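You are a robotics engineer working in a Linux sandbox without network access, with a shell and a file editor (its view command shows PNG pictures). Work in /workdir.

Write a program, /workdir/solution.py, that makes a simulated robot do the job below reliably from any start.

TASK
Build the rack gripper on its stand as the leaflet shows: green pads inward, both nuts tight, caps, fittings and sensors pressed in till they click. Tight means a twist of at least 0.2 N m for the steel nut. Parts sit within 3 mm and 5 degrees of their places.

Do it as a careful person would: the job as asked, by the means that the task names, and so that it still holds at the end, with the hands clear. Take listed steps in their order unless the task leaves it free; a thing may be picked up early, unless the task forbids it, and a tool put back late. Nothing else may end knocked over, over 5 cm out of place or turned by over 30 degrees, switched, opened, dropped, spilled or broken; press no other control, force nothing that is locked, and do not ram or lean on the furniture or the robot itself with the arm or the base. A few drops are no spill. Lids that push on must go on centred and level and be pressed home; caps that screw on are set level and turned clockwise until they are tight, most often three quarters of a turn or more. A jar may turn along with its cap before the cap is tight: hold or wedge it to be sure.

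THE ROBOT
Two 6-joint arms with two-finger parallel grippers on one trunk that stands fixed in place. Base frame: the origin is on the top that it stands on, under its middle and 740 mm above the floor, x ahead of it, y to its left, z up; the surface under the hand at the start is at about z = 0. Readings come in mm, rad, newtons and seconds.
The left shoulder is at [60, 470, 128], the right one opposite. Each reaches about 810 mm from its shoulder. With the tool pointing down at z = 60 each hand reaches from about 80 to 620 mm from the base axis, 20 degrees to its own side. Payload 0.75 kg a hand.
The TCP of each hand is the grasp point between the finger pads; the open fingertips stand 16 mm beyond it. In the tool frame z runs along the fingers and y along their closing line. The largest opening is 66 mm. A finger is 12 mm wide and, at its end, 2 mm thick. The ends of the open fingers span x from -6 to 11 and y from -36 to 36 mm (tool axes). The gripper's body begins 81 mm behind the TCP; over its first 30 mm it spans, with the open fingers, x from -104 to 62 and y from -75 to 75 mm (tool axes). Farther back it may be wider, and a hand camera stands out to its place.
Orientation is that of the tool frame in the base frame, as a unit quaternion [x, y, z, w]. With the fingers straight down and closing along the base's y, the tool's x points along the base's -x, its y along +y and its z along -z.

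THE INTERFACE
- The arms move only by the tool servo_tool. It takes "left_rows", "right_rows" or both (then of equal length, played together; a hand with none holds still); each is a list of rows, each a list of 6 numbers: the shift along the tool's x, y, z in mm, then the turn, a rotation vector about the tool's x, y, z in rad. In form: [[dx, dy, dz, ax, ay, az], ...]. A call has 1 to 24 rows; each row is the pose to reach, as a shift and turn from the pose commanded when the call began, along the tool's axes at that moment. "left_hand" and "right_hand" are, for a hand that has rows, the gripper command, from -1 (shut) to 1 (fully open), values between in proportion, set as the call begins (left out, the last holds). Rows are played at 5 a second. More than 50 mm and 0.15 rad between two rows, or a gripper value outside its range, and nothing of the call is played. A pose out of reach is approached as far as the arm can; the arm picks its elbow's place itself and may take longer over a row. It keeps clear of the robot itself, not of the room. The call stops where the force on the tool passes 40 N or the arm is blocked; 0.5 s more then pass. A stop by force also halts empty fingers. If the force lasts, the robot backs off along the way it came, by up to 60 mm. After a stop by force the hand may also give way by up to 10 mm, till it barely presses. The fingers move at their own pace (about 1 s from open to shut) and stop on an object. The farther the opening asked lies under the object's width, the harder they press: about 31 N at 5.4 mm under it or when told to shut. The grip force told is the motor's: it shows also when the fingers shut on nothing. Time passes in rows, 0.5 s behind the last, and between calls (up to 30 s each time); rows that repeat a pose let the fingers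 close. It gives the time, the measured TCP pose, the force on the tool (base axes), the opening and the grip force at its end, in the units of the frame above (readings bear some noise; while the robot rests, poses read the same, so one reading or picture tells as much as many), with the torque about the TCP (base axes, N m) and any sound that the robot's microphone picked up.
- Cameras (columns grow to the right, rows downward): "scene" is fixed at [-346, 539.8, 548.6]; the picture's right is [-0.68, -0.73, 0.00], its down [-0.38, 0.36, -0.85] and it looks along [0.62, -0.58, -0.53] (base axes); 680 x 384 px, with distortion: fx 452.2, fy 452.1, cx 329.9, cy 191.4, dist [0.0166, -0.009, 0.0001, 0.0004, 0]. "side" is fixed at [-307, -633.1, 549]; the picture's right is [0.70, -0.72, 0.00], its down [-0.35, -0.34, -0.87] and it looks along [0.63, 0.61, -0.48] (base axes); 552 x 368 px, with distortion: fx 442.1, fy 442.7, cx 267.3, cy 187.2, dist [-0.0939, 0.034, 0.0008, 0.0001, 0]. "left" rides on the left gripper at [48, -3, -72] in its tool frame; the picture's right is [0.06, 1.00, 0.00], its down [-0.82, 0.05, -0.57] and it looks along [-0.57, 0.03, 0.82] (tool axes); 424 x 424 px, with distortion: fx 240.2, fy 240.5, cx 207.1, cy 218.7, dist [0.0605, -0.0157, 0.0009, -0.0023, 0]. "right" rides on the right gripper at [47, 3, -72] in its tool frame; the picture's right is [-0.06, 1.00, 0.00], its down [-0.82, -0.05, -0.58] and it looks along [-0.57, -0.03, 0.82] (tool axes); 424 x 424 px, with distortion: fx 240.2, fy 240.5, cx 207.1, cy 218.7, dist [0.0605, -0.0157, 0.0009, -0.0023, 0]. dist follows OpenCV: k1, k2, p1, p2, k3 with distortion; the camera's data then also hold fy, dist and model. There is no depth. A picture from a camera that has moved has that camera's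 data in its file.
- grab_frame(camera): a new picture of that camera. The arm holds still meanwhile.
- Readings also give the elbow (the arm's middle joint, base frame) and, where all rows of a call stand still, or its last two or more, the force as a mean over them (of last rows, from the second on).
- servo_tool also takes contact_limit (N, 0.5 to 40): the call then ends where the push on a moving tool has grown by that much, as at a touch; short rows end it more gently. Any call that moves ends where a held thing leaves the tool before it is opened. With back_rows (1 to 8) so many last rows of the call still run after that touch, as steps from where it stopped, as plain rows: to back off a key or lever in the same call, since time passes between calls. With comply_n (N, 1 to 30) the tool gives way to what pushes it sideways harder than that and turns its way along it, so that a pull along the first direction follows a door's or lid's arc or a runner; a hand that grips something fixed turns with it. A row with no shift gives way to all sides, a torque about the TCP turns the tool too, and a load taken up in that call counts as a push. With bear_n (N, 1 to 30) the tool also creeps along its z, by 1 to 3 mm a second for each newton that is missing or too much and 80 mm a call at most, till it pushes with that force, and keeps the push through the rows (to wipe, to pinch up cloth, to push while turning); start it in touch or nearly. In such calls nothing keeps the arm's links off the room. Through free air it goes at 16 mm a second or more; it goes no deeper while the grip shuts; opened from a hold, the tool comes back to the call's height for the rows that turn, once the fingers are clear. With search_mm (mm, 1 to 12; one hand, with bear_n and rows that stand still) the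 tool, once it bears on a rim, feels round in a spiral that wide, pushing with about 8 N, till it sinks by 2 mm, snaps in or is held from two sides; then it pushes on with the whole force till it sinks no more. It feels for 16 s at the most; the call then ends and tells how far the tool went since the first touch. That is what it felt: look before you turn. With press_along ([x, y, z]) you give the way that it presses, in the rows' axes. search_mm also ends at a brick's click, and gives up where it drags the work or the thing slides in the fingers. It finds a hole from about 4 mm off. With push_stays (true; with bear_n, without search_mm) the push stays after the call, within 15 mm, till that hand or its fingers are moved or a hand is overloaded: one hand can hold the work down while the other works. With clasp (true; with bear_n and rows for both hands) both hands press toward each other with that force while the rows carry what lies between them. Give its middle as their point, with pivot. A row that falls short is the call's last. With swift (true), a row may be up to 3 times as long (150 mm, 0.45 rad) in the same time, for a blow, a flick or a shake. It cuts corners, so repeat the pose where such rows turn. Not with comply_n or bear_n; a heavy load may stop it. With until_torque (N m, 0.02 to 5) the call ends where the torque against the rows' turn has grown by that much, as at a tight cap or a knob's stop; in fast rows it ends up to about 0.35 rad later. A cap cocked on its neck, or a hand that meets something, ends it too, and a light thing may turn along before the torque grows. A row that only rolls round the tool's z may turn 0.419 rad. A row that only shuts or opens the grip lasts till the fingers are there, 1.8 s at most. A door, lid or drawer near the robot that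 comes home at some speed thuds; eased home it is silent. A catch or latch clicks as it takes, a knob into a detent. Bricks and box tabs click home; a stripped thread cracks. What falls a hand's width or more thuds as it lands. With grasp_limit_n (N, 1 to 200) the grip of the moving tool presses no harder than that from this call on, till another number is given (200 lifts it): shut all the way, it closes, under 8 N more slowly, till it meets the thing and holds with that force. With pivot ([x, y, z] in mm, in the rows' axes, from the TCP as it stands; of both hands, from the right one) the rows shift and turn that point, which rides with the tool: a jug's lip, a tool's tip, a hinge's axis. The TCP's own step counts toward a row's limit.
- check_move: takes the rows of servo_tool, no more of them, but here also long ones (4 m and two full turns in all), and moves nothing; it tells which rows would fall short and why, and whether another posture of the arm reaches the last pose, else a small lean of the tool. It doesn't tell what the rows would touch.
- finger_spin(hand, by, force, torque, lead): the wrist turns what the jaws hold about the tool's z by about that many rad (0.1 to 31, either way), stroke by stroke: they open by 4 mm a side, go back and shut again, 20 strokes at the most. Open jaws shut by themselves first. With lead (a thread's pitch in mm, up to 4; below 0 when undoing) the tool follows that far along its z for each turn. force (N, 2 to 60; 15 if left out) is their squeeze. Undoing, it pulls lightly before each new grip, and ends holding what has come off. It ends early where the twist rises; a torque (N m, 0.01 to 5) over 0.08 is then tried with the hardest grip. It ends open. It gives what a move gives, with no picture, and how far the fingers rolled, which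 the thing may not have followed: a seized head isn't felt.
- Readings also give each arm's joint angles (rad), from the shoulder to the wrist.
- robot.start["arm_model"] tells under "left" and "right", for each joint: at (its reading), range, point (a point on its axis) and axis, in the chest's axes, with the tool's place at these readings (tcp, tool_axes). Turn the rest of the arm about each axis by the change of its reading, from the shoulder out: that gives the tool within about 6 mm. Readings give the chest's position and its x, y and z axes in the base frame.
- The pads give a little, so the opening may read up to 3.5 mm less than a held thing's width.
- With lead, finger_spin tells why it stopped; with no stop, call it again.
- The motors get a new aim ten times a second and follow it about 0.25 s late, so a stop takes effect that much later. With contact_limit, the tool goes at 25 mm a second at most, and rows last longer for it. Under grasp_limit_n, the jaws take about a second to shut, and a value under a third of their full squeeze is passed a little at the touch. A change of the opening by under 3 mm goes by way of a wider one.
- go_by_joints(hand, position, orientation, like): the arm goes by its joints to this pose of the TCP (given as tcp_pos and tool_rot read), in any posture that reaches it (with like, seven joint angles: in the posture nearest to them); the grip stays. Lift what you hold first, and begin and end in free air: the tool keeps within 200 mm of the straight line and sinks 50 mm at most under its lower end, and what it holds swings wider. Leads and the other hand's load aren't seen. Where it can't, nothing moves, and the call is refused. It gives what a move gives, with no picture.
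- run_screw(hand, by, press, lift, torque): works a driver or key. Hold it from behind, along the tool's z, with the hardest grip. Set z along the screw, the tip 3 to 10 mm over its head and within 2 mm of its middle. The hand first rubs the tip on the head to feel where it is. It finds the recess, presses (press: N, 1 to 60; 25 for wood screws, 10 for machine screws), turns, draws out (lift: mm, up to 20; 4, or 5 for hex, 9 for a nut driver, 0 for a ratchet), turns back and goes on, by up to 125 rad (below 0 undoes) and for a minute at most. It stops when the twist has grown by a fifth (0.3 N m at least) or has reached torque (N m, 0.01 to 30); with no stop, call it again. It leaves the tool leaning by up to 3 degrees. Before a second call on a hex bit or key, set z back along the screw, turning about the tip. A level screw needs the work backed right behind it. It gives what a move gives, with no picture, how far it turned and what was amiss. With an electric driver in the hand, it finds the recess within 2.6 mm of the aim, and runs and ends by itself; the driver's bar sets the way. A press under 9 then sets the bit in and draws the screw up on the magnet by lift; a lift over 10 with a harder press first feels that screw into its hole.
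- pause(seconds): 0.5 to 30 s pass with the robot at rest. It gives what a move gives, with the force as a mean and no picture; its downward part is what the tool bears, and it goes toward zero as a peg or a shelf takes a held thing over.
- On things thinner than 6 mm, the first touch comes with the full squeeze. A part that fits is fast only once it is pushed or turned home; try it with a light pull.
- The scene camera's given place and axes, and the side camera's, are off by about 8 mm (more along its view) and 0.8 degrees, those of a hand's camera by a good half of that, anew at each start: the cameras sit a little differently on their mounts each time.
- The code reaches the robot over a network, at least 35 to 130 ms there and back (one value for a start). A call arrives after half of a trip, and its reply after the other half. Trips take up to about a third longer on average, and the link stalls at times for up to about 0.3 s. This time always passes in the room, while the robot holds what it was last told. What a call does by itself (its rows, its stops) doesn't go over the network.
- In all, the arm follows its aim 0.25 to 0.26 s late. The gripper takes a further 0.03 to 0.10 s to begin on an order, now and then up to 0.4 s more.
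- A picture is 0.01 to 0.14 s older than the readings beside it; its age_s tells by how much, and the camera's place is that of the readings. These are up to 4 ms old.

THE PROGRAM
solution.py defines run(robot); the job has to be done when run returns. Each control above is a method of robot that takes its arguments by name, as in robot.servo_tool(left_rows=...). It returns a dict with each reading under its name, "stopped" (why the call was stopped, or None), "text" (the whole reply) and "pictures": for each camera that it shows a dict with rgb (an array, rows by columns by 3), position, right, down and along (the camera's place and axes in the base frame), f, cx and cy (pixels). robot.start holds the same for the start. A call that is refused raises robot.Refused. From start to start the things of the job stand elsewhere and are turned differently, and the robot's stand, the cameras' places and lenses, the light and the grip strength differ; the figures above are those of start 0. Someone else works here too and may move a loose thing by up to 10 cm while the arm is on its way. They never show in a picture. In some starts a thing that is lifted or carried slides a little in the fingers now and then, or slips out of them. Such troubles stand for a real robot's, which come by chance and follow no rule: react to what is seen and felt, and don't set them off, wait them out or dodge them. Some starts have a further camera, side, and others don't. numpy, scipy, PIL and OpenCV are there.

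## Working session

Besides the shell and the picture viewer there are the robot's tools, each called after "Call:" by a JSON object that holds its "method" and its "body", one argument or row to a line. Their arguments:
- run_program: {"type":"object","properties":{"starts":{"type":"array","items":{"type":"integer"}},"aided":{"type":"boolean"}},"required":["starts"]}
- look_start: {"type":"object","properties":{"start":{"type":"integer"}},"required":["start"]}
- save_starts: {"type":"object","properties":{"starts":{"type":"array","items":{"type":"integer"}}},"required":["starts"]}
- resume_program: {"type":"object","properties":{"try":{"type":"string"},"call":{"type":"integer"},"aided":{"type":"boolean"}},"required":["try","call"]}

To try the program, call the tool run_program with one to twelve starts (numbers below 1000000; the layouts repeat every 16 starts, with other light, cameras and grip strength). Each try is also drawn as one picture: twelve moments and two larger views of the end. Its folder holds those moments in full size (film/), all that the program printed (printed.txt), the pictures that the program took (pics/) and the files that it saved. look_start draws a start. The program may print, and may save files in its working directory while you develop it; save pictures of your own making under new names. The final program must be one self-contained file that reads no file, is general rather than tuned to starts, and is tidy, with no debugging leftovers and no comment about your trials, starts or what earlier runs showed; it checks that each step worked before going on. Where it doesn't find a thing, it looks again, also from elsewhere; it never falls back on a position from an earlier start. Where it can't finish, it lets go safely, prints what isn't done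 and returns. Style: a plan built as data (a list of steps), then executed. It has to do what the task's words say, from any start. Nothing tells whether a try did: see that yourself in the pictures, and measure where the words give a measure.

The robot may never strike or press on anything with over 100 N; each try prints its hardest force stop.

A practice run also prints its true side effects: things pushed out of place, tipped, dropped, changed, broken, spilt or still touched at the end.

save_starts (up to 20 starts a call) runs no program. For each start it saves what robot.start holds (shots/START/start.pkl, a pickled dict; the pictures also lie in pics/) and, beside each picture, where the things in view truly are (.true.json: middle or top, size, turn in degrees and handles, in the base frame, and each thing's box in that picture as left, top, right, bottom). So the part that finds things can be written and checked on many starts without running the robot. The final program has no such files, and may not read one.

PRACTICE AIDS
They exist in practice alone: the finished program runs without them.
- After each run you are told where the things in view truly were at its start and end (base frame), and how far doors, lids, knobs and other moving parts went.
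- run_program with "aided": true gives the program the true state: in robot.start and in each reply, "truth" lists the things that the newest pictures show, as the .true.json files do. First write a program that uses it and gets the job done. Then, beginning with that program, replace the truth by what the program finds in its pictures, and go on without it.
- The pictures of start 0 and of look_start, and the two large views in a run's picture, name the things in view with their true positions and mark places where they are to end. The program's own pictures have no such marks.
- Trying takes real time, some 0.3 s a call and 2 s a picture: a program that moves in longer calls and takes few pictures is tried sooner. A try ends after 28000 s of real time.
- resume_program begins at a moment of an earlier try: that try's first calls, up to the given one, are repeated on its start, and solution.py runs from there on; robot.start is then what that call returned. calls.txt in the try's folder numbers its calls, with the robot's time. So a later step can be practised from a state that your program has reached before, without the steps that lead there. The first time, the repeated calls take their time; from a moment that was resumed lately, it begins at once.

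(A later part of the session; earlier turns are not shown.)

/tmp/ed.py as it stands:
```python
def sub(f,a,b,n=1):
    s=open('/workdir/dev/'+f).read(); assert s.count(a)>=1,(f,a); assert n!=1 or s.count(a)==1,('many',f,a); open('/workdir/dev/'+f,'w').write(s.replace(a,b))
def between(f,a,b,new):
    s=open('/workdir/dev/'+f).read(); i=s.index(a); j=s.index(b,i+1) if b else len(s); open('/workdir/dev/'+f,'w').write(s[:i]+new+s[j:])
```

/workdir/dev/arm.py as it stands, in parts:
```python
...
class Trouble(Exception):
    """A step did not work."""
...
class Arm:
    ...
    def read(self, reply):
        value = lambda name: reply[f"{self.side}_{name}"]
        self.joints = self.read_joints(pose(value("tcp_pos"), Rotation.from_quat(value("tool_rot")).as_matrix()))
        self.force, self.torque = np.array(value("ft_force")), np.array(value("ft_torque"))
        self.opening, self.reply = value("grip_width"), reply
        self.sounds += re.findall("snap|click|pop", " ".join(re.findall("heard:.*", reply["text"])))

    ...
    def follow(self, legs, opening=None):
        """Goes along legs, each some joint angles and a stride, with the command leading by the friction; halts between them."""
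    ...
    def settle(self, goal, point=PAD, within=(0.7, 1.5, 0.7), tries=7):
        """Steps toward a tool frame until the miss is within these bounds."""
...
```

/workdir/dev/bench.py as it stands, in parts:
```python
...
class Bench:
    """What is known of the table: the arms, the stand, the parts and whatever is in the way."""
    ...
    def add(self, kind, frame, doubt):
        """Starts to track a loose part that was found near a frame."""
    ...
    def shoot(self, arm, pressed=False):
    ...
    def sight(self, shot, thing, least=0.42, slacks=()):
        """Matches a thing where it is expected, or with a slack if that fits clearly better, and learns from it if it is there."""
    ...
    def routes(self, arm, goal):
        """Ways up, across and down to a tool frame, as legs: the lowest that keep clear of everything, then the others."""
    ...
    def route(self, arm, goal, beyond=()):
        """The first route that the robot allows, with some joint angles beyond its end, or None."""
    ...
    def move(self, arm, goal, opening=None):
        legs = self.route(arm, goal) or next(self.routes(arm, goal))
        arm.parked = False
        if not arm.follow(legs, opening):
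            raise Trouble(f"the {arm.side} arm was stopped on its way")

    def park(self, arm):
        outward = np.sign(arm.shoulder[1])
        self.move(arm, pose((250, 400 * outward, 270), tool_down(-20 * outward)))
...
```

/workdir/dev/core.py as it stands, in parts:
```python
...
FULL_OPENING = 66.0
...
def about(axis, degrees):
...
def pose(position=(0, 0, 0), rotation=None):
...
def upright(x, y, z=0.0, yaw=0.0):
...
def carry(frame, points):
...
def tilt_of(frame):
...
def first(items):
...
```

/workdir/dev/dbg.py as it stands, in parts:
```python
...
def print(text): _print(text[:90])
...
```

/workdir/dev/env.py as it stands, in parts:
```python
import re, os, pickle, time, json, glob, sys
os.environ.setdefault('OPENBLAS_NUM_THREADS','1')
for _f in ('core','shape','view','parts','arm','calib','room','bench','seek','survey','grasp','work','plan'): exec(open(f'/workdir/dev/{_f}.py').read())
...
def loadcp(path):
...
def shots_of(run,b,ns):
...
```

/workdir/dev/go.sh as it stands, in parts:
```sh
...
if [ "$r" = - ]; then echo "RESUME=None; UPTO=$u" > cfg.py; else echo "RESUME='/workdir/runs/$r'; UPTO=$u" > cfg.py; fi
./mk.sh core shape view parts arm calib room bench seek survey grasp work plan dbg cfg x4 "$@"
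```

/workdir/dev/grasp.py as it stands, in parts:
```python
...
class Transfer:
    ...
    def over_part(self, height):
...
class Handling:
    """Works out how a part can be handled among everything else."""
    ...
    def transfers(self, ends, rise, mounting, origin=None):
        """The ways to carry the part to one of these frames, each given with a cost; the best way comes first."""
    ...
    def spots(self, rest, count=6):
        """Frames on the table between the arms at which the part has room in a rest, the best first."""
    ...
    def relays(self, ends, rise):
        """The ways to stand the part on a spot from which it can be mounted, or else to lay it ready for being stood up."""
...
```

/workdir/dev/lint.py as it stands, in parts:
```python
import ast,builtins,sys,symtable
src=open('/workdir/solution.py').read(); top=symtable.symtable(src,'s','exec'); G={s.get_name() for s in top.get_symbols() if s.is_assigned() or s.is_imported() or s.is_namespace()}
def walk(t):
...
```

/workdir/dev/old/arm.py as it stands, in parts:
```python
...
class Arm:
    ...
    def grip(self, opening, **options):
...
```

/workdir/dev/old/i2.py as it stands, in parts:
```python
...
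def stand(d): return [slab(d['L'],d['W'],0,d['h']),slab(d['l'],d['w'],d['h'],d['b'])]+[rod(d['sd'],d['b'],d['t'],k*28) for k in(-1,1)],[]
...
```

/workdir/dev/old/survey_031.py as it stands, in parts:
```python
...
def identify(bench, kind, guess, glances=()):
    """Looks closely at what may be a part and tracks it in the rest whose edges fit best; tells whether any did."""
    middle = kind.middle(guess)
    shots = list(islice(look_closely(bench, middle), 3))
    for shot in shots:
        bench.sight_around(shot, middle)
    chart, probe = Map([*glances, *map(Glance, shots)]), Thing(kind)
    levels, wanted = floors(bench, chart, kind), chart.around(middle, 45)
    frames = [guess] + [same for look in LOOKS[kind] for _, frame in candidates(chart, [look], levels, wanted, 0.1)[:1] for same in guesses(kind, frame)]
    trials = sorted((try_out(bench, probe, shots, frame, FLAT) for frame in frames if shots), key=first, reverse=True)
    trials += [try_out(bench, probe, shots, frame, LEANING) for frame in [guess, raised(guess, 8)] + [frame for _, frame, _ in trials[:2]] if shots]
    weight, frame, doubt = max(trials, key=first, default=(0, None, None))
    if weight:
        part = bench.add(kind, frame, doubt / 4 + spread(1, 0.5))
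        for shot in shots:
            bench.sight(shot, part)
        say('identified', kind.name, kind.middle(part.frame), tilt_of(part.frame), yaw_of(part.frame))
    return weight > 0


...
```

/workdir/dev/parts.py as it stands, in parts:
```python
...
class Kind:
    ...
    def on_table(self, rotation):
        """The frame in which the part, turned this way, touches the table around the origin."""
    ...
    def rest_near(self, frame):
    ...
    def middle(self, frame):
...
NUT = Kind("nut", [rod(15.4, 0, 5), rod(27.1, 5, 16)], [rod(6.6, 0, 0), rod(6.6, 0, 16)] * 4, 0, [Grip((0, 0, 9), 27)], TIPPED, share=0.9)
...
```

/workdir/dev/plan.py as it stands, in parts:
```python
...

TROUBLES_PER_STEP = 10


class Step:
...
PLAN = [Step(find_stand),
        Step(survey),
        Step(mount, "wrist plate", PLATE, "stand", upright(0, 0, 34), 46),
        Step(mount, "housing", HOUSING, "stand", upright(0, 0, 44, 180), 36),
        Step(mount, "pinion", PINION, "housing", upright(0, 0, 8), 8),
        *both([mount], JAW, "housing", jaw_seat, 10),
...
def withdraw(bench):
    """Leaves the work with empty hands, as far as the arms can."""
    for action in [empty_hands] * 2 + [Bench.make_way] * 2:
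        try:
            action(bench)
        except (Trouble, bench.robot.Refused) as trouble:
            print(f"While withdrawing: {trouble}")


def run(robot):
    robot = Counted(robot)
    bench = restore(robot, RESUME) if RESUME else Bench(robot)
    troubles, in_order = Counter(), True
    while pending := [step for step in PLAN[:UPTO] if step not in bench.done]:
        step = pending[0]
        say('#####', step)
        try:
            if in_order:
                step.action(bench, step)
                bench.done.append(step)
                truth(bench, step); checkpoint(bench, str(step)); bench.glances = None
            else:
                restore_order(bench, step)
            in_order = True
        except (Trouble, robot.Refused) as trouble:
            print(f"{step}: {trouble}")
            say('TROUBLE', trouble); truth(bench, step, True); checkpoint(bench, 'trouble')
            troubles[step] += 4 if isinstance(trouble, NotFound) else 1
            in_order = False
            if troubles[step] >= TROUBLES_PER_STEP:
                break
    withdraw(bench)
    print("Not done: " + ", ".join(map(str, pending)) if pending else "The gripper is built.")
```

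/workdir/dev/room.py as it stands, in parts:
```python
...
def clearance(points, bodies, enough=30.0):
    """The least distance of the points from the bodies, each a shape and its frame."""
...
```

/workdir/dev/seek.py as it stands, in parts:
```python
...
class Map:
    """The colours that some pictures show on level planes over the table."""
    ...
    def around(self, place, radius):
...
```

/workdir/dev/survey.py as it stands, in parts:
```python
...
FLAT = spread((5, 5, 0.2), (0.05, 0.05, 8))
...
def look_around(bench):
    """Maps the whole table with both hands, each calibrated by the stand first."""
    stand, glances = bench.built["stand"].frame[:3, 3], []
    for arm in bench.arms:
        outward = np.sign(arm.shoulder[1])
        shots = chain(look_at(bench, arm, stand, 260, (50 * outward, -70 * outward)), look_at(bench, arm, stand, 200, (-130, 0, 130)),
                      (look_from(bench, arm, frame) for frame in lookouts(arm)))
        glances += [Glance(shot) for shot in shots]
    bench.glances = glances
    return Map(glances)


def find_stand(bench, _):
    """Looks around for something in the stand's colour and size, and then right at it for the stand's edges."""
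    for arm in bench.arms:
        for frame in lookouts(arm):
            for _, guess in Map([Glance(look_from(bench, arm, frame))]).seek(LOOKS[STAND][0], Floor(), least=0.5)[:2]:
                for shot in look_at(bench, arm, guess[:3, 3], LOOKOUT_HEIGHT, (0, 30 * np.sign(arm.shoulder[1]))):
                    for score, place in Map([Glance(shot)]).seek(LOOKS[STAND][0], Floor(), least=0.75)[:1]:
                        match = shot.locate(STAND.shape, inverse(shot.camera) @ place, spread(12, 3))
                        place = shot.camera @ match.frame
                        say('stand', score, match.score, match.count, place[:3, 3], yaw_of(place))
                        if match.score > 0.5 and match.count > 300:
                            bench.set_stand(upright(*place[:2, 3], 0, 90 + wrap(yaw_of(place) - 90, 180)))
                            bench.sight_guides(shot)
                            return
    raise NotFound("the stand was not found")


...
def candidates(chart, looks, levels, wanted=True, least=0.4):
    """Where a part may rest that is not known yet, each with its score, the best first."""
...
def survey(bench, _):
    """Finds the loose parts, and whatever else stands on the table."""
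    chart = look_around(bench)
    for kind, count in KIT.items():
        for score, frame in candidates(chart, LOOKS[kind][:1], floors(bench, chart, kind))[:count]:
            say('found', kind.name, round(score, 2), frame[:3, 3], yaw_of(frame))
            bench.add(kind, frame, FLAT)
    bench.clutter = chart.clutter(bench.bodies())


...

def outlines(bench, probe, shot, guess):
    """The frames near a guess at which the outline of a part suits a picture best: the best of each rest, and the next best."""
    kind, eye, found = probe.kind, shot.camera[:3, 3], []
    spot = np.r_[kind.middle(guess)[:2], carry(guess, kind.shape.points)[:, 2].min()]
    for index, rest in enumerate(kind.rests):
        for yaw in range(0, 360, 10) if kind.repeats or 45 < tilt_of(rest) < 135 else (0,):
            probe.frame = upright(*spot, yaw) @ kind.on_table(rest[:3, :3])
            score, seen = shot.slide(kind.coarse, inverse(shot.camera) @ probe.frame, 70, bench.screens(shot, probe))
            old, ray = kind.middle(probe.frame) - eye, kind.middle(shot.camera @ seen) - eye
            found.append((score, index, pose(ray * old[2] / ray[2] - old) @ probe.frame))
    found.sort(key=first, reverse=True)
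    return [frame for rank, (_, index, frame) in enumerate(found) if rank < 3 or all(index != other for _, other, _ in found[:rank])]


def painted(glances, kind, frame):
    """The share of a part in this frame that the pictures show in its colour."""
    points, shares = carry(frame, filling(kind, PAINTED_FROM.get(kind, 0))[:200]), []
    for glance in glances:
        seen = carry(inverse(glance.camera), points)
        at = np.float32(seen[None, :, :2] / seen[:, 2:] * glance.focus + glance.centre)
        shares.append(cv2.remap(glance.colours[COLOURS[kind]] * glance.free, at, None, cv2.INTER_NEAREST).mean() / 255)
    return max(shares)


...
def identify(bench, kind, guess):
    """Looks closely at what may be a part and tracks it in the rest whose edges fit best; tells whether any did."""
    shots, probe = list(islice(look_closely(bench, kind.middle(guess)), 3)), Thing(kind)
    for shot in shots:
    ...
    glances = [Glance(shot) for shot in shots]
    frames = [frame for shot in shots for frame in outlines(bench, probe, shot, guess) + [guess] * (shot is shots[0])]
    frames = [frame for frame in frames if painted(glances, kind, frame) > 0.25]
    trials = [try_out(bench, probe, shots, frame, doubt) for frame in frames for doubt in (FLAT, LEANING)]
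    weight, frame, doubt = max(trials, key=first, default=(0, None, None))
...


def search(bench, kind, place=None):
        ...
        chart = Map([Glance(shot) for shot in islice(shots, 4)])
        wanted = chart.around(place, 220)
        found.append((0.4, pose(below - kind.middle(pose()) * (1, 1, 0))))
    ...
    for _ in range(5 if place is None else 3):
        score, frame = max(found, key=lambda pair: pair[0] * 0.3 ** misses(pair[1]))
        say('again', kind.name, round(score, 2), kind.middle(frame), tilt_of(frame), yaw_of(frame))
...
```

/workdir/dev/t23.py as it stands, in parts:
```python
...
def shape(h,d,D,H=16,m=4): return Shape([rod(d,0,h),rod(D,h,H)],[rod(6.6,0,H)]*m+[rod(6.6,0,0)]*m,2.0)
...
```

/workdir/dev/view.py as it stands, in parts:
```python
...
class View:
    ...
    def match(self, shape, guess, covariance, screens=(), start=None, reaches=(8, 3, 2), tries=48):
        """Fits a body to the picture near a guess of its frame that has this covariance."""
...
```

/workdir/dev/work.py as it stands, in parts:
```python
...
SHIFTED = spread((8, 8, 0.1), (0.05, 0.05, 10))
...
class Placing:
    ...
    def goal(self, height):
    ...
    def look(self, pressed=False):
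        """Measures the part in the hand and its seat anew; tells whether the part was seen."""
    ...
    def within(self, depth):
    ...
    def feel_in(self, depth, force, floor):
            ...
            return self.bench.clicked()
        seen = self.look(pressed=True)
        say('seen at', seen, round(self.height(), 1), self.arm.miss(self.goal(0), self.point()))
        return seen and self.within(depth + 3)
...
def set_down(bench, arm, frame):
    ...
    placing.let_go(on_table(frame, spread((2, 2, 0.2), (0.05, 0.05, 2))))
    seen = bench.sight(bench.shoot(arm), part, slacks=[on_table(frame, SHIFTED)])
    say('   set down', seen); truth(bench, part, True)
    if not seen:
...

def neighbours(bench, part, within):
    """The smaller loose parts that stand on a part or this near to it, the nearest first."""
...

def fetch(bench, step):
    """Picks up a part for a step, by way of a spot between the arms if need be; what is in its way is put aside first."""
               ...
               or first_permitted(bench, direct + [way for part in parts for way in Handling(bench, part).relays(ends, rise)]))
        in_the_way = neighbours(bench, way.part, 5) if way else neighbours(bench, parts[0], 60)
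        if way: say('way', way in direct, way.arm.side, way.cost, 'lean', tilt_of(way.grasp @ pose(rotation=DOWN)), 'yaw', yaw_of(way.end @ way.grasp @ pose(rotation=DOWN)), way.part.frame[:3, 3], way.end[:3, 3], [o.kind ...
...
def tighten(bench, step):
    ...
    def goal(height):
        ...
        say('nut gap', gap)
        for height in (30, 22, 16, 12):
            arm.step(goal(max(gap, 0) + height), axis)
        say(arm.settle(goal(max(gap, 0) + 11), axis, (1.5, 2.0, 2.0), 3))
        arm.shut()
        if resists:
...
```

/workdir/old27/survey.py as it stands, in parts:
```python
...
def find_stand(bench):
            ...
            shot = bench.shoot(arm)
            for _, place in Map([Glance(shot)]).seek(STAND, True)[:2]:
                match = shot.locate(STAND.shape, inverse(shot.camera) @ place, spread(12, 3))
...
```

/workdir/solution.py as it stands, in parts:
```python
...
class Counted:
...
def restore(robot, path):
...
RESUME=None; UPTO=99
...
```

View /workdir/v/o.png

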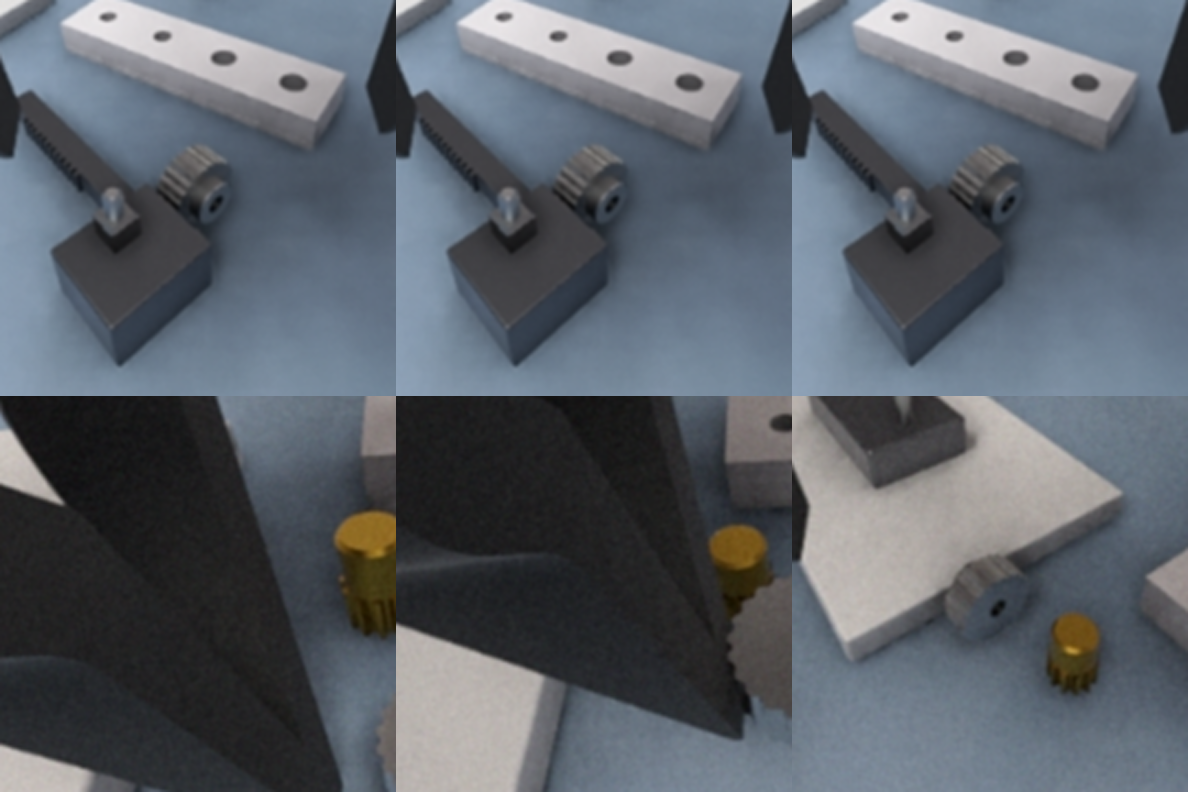

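```bash
cd /workdir/dev; python3 - <<'EOF'
exec(open('/tmp/ed.py').read())
sub('survey.py','def outlines(bench, probe, shot, guess):','def outlines(bench, probe, shot, guess, reach):')
sub('survey.py','probe.frame, 70, bench.screens','probe.frame, reach, bench.screens')
sub('survey.py','''    frames = [frame for shot in shots for frame in outlines(bench, probe, shot, guess) + [guess] * (shot is shots[0])]
    frames = [frame for frame in frames if painted(glances, kind, frame) > 0.25]
''','''    frames = [frame for shot, reach in zip(shots, (20, 70, 35)) for frame in outlines(bench, probe, shot, guess, reach)]
    frames += [pose(kind.middle(guess), about("z", yaw)) @ pose(-kind.middle(guess)) @ guess for yaw in (0, 180)]
    frames = [frame for frame in frames if painted(glances, kind, frame) > 0.25]
''')
sub('survey.py','    return max(shares)\n','    return max(shares, default=0)\n')
sub('survey.py','chart.around(place, 220)','chart.around(place, 320)')
between('work.py','def neighbours','def fetch','''def neighbours(bench, part, within, widest):
    """The loose parts up to some width that stand on a part or this near to it, the nearest first."""
    gaps = {other: clearance(carry(other.frame, other.kind.shape.points), [(part.kind.shape, part.frame)], within)
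            for other in bench.loose if other is not part and other.kind.grips[0].width <= widest}
    return sorted((other for other, gap in gaps.items() if gap < within), key=gaps.get)


''')
sub('work.py','neighbours(bench, way.part, 5) if way else neighbours(bench, parts[0], 60)','neighbours(bench, way.part, 5, way.grip.width) if way else neighbours(bench, parts[0], 60, FULL_OPENING)')
sub('x7.py','neighbours(bench, way.part, 5) if way else neighbours(bench, parts[0], 60)','neighbours(bench, way.part, 5, way.grip.width) if way else neighbours(bench, parts[0], 60, FULL_OPENING)')
sub('bench.py','''        legs = self.route(arm, goal) or next(self.routes(arm, goal))
        arm.parked = False
        if not arm.follow(legs, opening):
            raise Trouble(f"the {arm.side} arm was stopped on its way")
''','''        arm.parked = False
        for _ in range(2):
            if arm.follow(self.route(arm, goal) or next(self.routes(arm, goal)), opening):
                return
        raise Trouble(f"the {arm.side} arm was stopped on its way")
''')
EOF
cat > t27.py <<'EOF'
exec(open('/workdir/dev/env.py').read())
def say(*a):
    if not a[0].startswith('   trial') or min(s for s,_ in a[-1] or [(0,0)])>0.3: print(*a)
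def case(run,cp,ns,kind,guess):
    b=loadcp(f'{run}/cp_{cp}.pkl'); S=shots_of(run,b,ns)
    for a in b.arms:
        if a.load: b.loose.remove(a.load); a.load=None
    globals()['look_closely']=lambda b,p: iter(S); t0=time.time()
    print(run,identify(b,kind,guess),round(time.time()-t0)); return b
case('034_start121',254,(211,216,222),NUT,upright(298,-74,0,96)@NUT.rests[1])
case('033_start160',1004,(944,949,954),NUT,upright(298,-494,0,138)@NUT.rests[1])
b=loadcp('034_start115/cp_224.pkl'); p=[p for p in b.loose if p.kind is NUT and tilt_of(p.frame)>45][0]
n=neighbours(b,p,60,66); print([o.kind.name for o in n]); h=Handling(b,n[0])
print([(w.arm.side,round(w.cost),w.grip.pinch) for w in h.transfers(h.spots(n[0].kind.rest_near(n[0].frame),4),15,False)[:2]])
EOF
timeout 280 python3 t27.py
```

```text
   trial False [295.44 -70.21  13.02] 90 -87 [(0.54, 207), (0.58, 216), (0.41, 215)]
   trial True [294.16 -69.39  11.08] 90 -87 [(0.55, 207), (0.6, 210), (0.42, 215)]
   trial False [295.42 -70.2   13.01] 90 -87 [(0.54, 207), (0.58, 216), (0.42, 214)]
   trial True [294.1  -69.36  11.  ] 90 -86 [(0.55, 207), (0.61, 209), (0.42, 216)]
   trial False [295.46 -70.21  13.04] 90 -87 [(0.54, 207), (0.58, 216), (0.41, 215)]
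   trial True [295.83 -69.38  11.47] 91 -86 [(0.54, 208), (0.6, 210), (0.41, 215)]
   trial False [295.44 -70.2   13.02] 90 -87 [(0.54, 207), (0.58, 216), (0.42, 215)]
   trial True [294.14 -69.37  11.04] 90 -87 [(0.55, 207), (0.6, 210), (0.42, 215)]
   trial False [295.44 -70.21  13.03] 90 -87 [(0.54, 207), (0.58, 216), (0.42, 214)]
   trial True [294.21 -69.42  11.16] 90 -87 [(0.55, 207), (0.6, 210), (0.41, 216)]
   painted 0.9000196078431373 13
identified nut [295.4  -69.96  12.6 ] 90.25621951785216 -86.40073239583407
034_start121 True 8
   trial False [ 296.34 -491.19   12.48] 90 -42 [(0.51, 252), (0.63, 254), (0.41, 181)]
   trial True [ 296.42 -491.24   12.5 ] 89 -42 [(0.5, 250), (0.63, 254), (0.46, 180)]
   trial False [ 296.31 -491.13   12.57] 90 -42 [(0.51, 252), (0.63, 254), (0.42, 181)]
   trial True [ 296.4  -491.21   12.56] 89 -42 [(0.5, 250), (0.63, 254), (0.46, 181)]
   trial True [ 296.41 -491.2    12.57] 89 -41 [(0.5, 246), (0.63, 254), (0.44, 181)]
   trial False [ 296.35 -491.2    12.47] 90 -42 [(0.51, 252), (0.63, 254), (0.41, 181)]
   trial True [ 296.42 -491.25   12.49] 89 -42 [(0.5, 250), (0.63, 254), (0.45, 180)]
   trial False [ 296.08 -490.96   13.06] 90 138 [(0.36, 220), (0.5, 201), (0.32, 202)]
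   trial True [ 296.1  -490.91   13.36] 93 138 [(0.35, 205), (0.5, 204), (0.35, 203)]
   trial False [ 296.36 -491.22   12.44] 90 -42 [(0.51, 252), (0.63, 254), (0.41, 181)]
   trial True [ 296.43 -491.28   12.45] 89 -42 [(0.5, 250), (0.64, 253), (0.46, 180)]
   trial False [ 296.06 -490.98   13.07] 90 137 [(0.36, 220), (0.5, 201), (0.32, 202)]
   trial True [ 296.02 -490.88   13.44] 92 138 [(0.35, 205), (0.5, 204), (0.36, 204)]
   trial False [ 296.4  -491.27   12.35] 90 -42 [(0.51, 252), (0.63, 254), (0.42, 180)]
   trial True [ 296.43 -491.26   12.47] 89 -42 [(0.5, 250), (0.63, 253), (0.45, 180)]
   trial False [ 296.41 -491.29   12.32] 90 -43 [(0.51, 252), (0.63, 254), (0.41, 180)]
   trial True [ 296.44 -491.29   12.42] 89 -42 [(0.5, 250), (0.63, 253), (0.46, 180)]
   trial False [ 296.18 -491.1    12.83] 90 137 [(0.36, 220), (0.5, 201), (0.33, 202)]
   trial True [ 296.23 -491.08   13.05] 92 138 [(0.35, 206), (0.5, 204), (0.35, 203)]
   trial False [ 296.41 -491.28   12.32] 90 -42 [(0.51, 252), (0.63, 254), (0.41, 181)]
   trial True [ 296.48 -491.32   12.36] 89 -42 [(0.51, 250), (0.63, 254), (0.46, 180)]
   painted 0.8395686274509804 17
identified nut [ 295.93 -491.19   12.57] 89.73491946056303 -41.993192694741325
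033_start160 True 11
['jaw']
[('right', 2, array([42.5,  0. , 17. ])), ('right', 2, array([42.5,  0. , 17. ]))]
```

```bash
cd /workdir/dev; python3 - <<'EOF'
exec(open('/tmp/ed.py').read())
sub('plan.py','TROUBLES_PER_STEP = 10\n','TROUBLES_PER_STEP = 10\nFAULTS = (Trouble, ArithmeticError, LookupError, ValueError)\n')
sub('plan.py','except (Trouble, bench.robot.Refused) as','except (*FAULTS, bench.robot.Refused) as')
sub('plan.py','except (Trouble, robot.Refused) as','except (*FAULTS, robot.Refused) as')
sub('core.py','import re\n','''"""Builds the rack gripper on its stand.

The hand cameras find the parts by their colours and measure them by their edges; the same measurements calibrate
the soft arms. PLAN lists the steps in the leaflet's order and run() executes them. Each step checks its own result,
and after a trouble the hands are emptied, lost parts are looked for and the step is taken up again.
Lengths are in mm, and frames are 4 x 4 matrices in the base frame unless something else is said.
"""

import re
''')
EOF
cat > tidy.py <<'EOF'
import re
src=''.join(open(f'/workdir/dev/{f}.py').read() for f in 'core shape view parts arm calib room bench seek survey grasp work plan'.split())
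out=[l for l in src.split('\n') if not re.match(r'\s*(if [^\n]*?: )?(say|truth)\(',l) and l.strip() not in ('robot = Counted(robot)','bench.glances = glances')]
s='\n'.join(out)
def sub(a,b):
    global s
    assert s.count(a)==1,a; s=s.replace(a,b)
sub('restore(robot, RESUME) if RESUME else Bench(robot)','Bench(robot)'); sub('PLAN[:UPTO]','PLAN')
sub('for score, place in Map(','for _, place in Map('); sub('for score, frame in candidates(chart','for _, frame in candidates(chart'); sub('score, frame = max(found,','_, frame = max(found,')
sub('''        for height in (30, 22, 16, 12):
            arm.step(goal(max(gap, 0) + height), axis)
''','''        for height in (30, 22, 16, 12):
            arm.step(goal(max(gap, 0) + height), axis)
        arm.settle(goal(max(gap, 0) + 11), axis, (1.5, 2.0, 2.0), 3)
''')
sub('''        seen = self.look(pressed=True)
        return seen and self.within(depth + 3)''','''        return self.look(pressed=True) and self.within(depth + 3)''')
sub('''    seen = bench.sight(bench.shoot(arm), part, slacks=[on_table(frame, SHIFTED)])
    if not seen:''','''    if not bench.sight(bench.shoot(arm), part, slacks=[on_table(frame, SHIFTED)]):''')
sub('''        self.force, self.torque = np.array(value("ft_force")), np.array(value("ft_torque"))
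''','')
open('/workdir/solution.py','w').write(s.rstrip('\n')+'\n')
EOF
grep -n "say(" core.py shape.py view.py parts.py arm.py calib.py room.py bench.py seek.py survey.py grasp.py work.py plan.py | grep -E "arm\.(settle|step|play)|bench\.(sight|shoot)|self\.(look|step)\(" ; python3 tidy.py; cd ..; python3 -m py_compile solution.py; wc -l solution.py; grep -n -E "say|truth|checkpoint|RESUME|UPTO|Counted|\.force|\.torque|pickle|open\(" solution.py; python3 dev/lint.py; python3 -m pyflakes solution.py 2>&1 | head; awk 'length>150' solution.py | wc -l; sed -n '/^def run/,$p' solution.py
cat > dev/t28.py <<'EOF'
exec(open('/workdir/dev/env.py').read())
b=loadcp('034_start121/cp_254.pkl')
p=b.add(NUT,pose((295.4,-70,13.5),about('z',-87)@about('y',90))@pose((0,0,-8)),FLAT)
step=[s for s in PLAN if s.action is start_on_its_stud][1]
print([(w.arm.side,round(w.cost),round(180-tilt_of(w.over_part(0)))) for w in Handling(b,p).relays([(0,b.built['stand'].frame@step.seat)],18)[:3]],[o.kind.name for o in neighbours(b,p,60,66)])
EOF
timeout 100 python3 dev/t28.py
```

```text
work.py:386:        say(arm.settle(goal(max(gap, 0) + 11), axis, (1.5, 2.0, 2.0), 3))
2110 solution.py
1061:    def room_to_open(self, arm, part):
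1778:        opening, arm.load = self.bench.room_to_open(arm, part), None
1953:        arm.release(bench.room_to_open(arm, jaw))
unused __str__
python3.13: No module named pyflakes
0
def run(robot):
    bench = Bench(robot)
    troubles, in_order = Counter(), True
    while pending := [step for step in PLAN if step not in bench.done]:
        step = pending[0]
        try:
            if in_order:
                step.action(bench, step)
                bench.done.append(step)
            else:
                restore_order(bench, step)
            in_order = True
        except (*FAULTS, robot.Refused) as trouble:
            print(f"{step}: {trouble}")
            troubles[step] += 4 if isinstance(trouble, NotFound) else 1
            in_order = False
            if troubles[step] >= TROUBLES_PER_STEP:
                break
    withdraw(bench)
    print("Not done: " + ", ".join(map(str, pending)) if pending else "The gripper is built.")
[('right', 24, 40), ('right', 25, 45)] ['pinion']
```

```bash
cd /workdir; wc -l solution.py; python3 -c "import ast;ast.parse(open('solution.py').read());print('ok')"; ls; ls dev
```

```text
2110 solution.py
ok
__pycache__
dev
old27
pics
runs
shots
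solution.py
start0
v
arm.py
bench.py
blk.py
brief.sh
calib.py
cfg.py
core.py
crop.py
dbg.py
env.py
fake.py
fitk.py
go.sh
grasp.py
id2.py
ins.py
lint.py
mem.py
mk.sh
off.py
old
parts.py
plan.py
room.py
seek.py
sh.sh
shape.py
st1.py
st2.py
st3.py
st4.py
st5.py
st6.py
survey.py
sv.py
t1.py
t10.py
t11.py
t12.py
t13.py
t14.py
t15.py
t16.py
t17.py
t18.py
t19.py
t20.py
t21.py
t22.py
t23.py
t24.py
t25.py
t26.py
t27.py
t28.py
t3.py
t4.py
t5.py
t6.py
t7.py
t8.py
t9.py
tidy.py
view.py
work.py
x3.py
x4.py
x5.py
x6.py
x7.py
```

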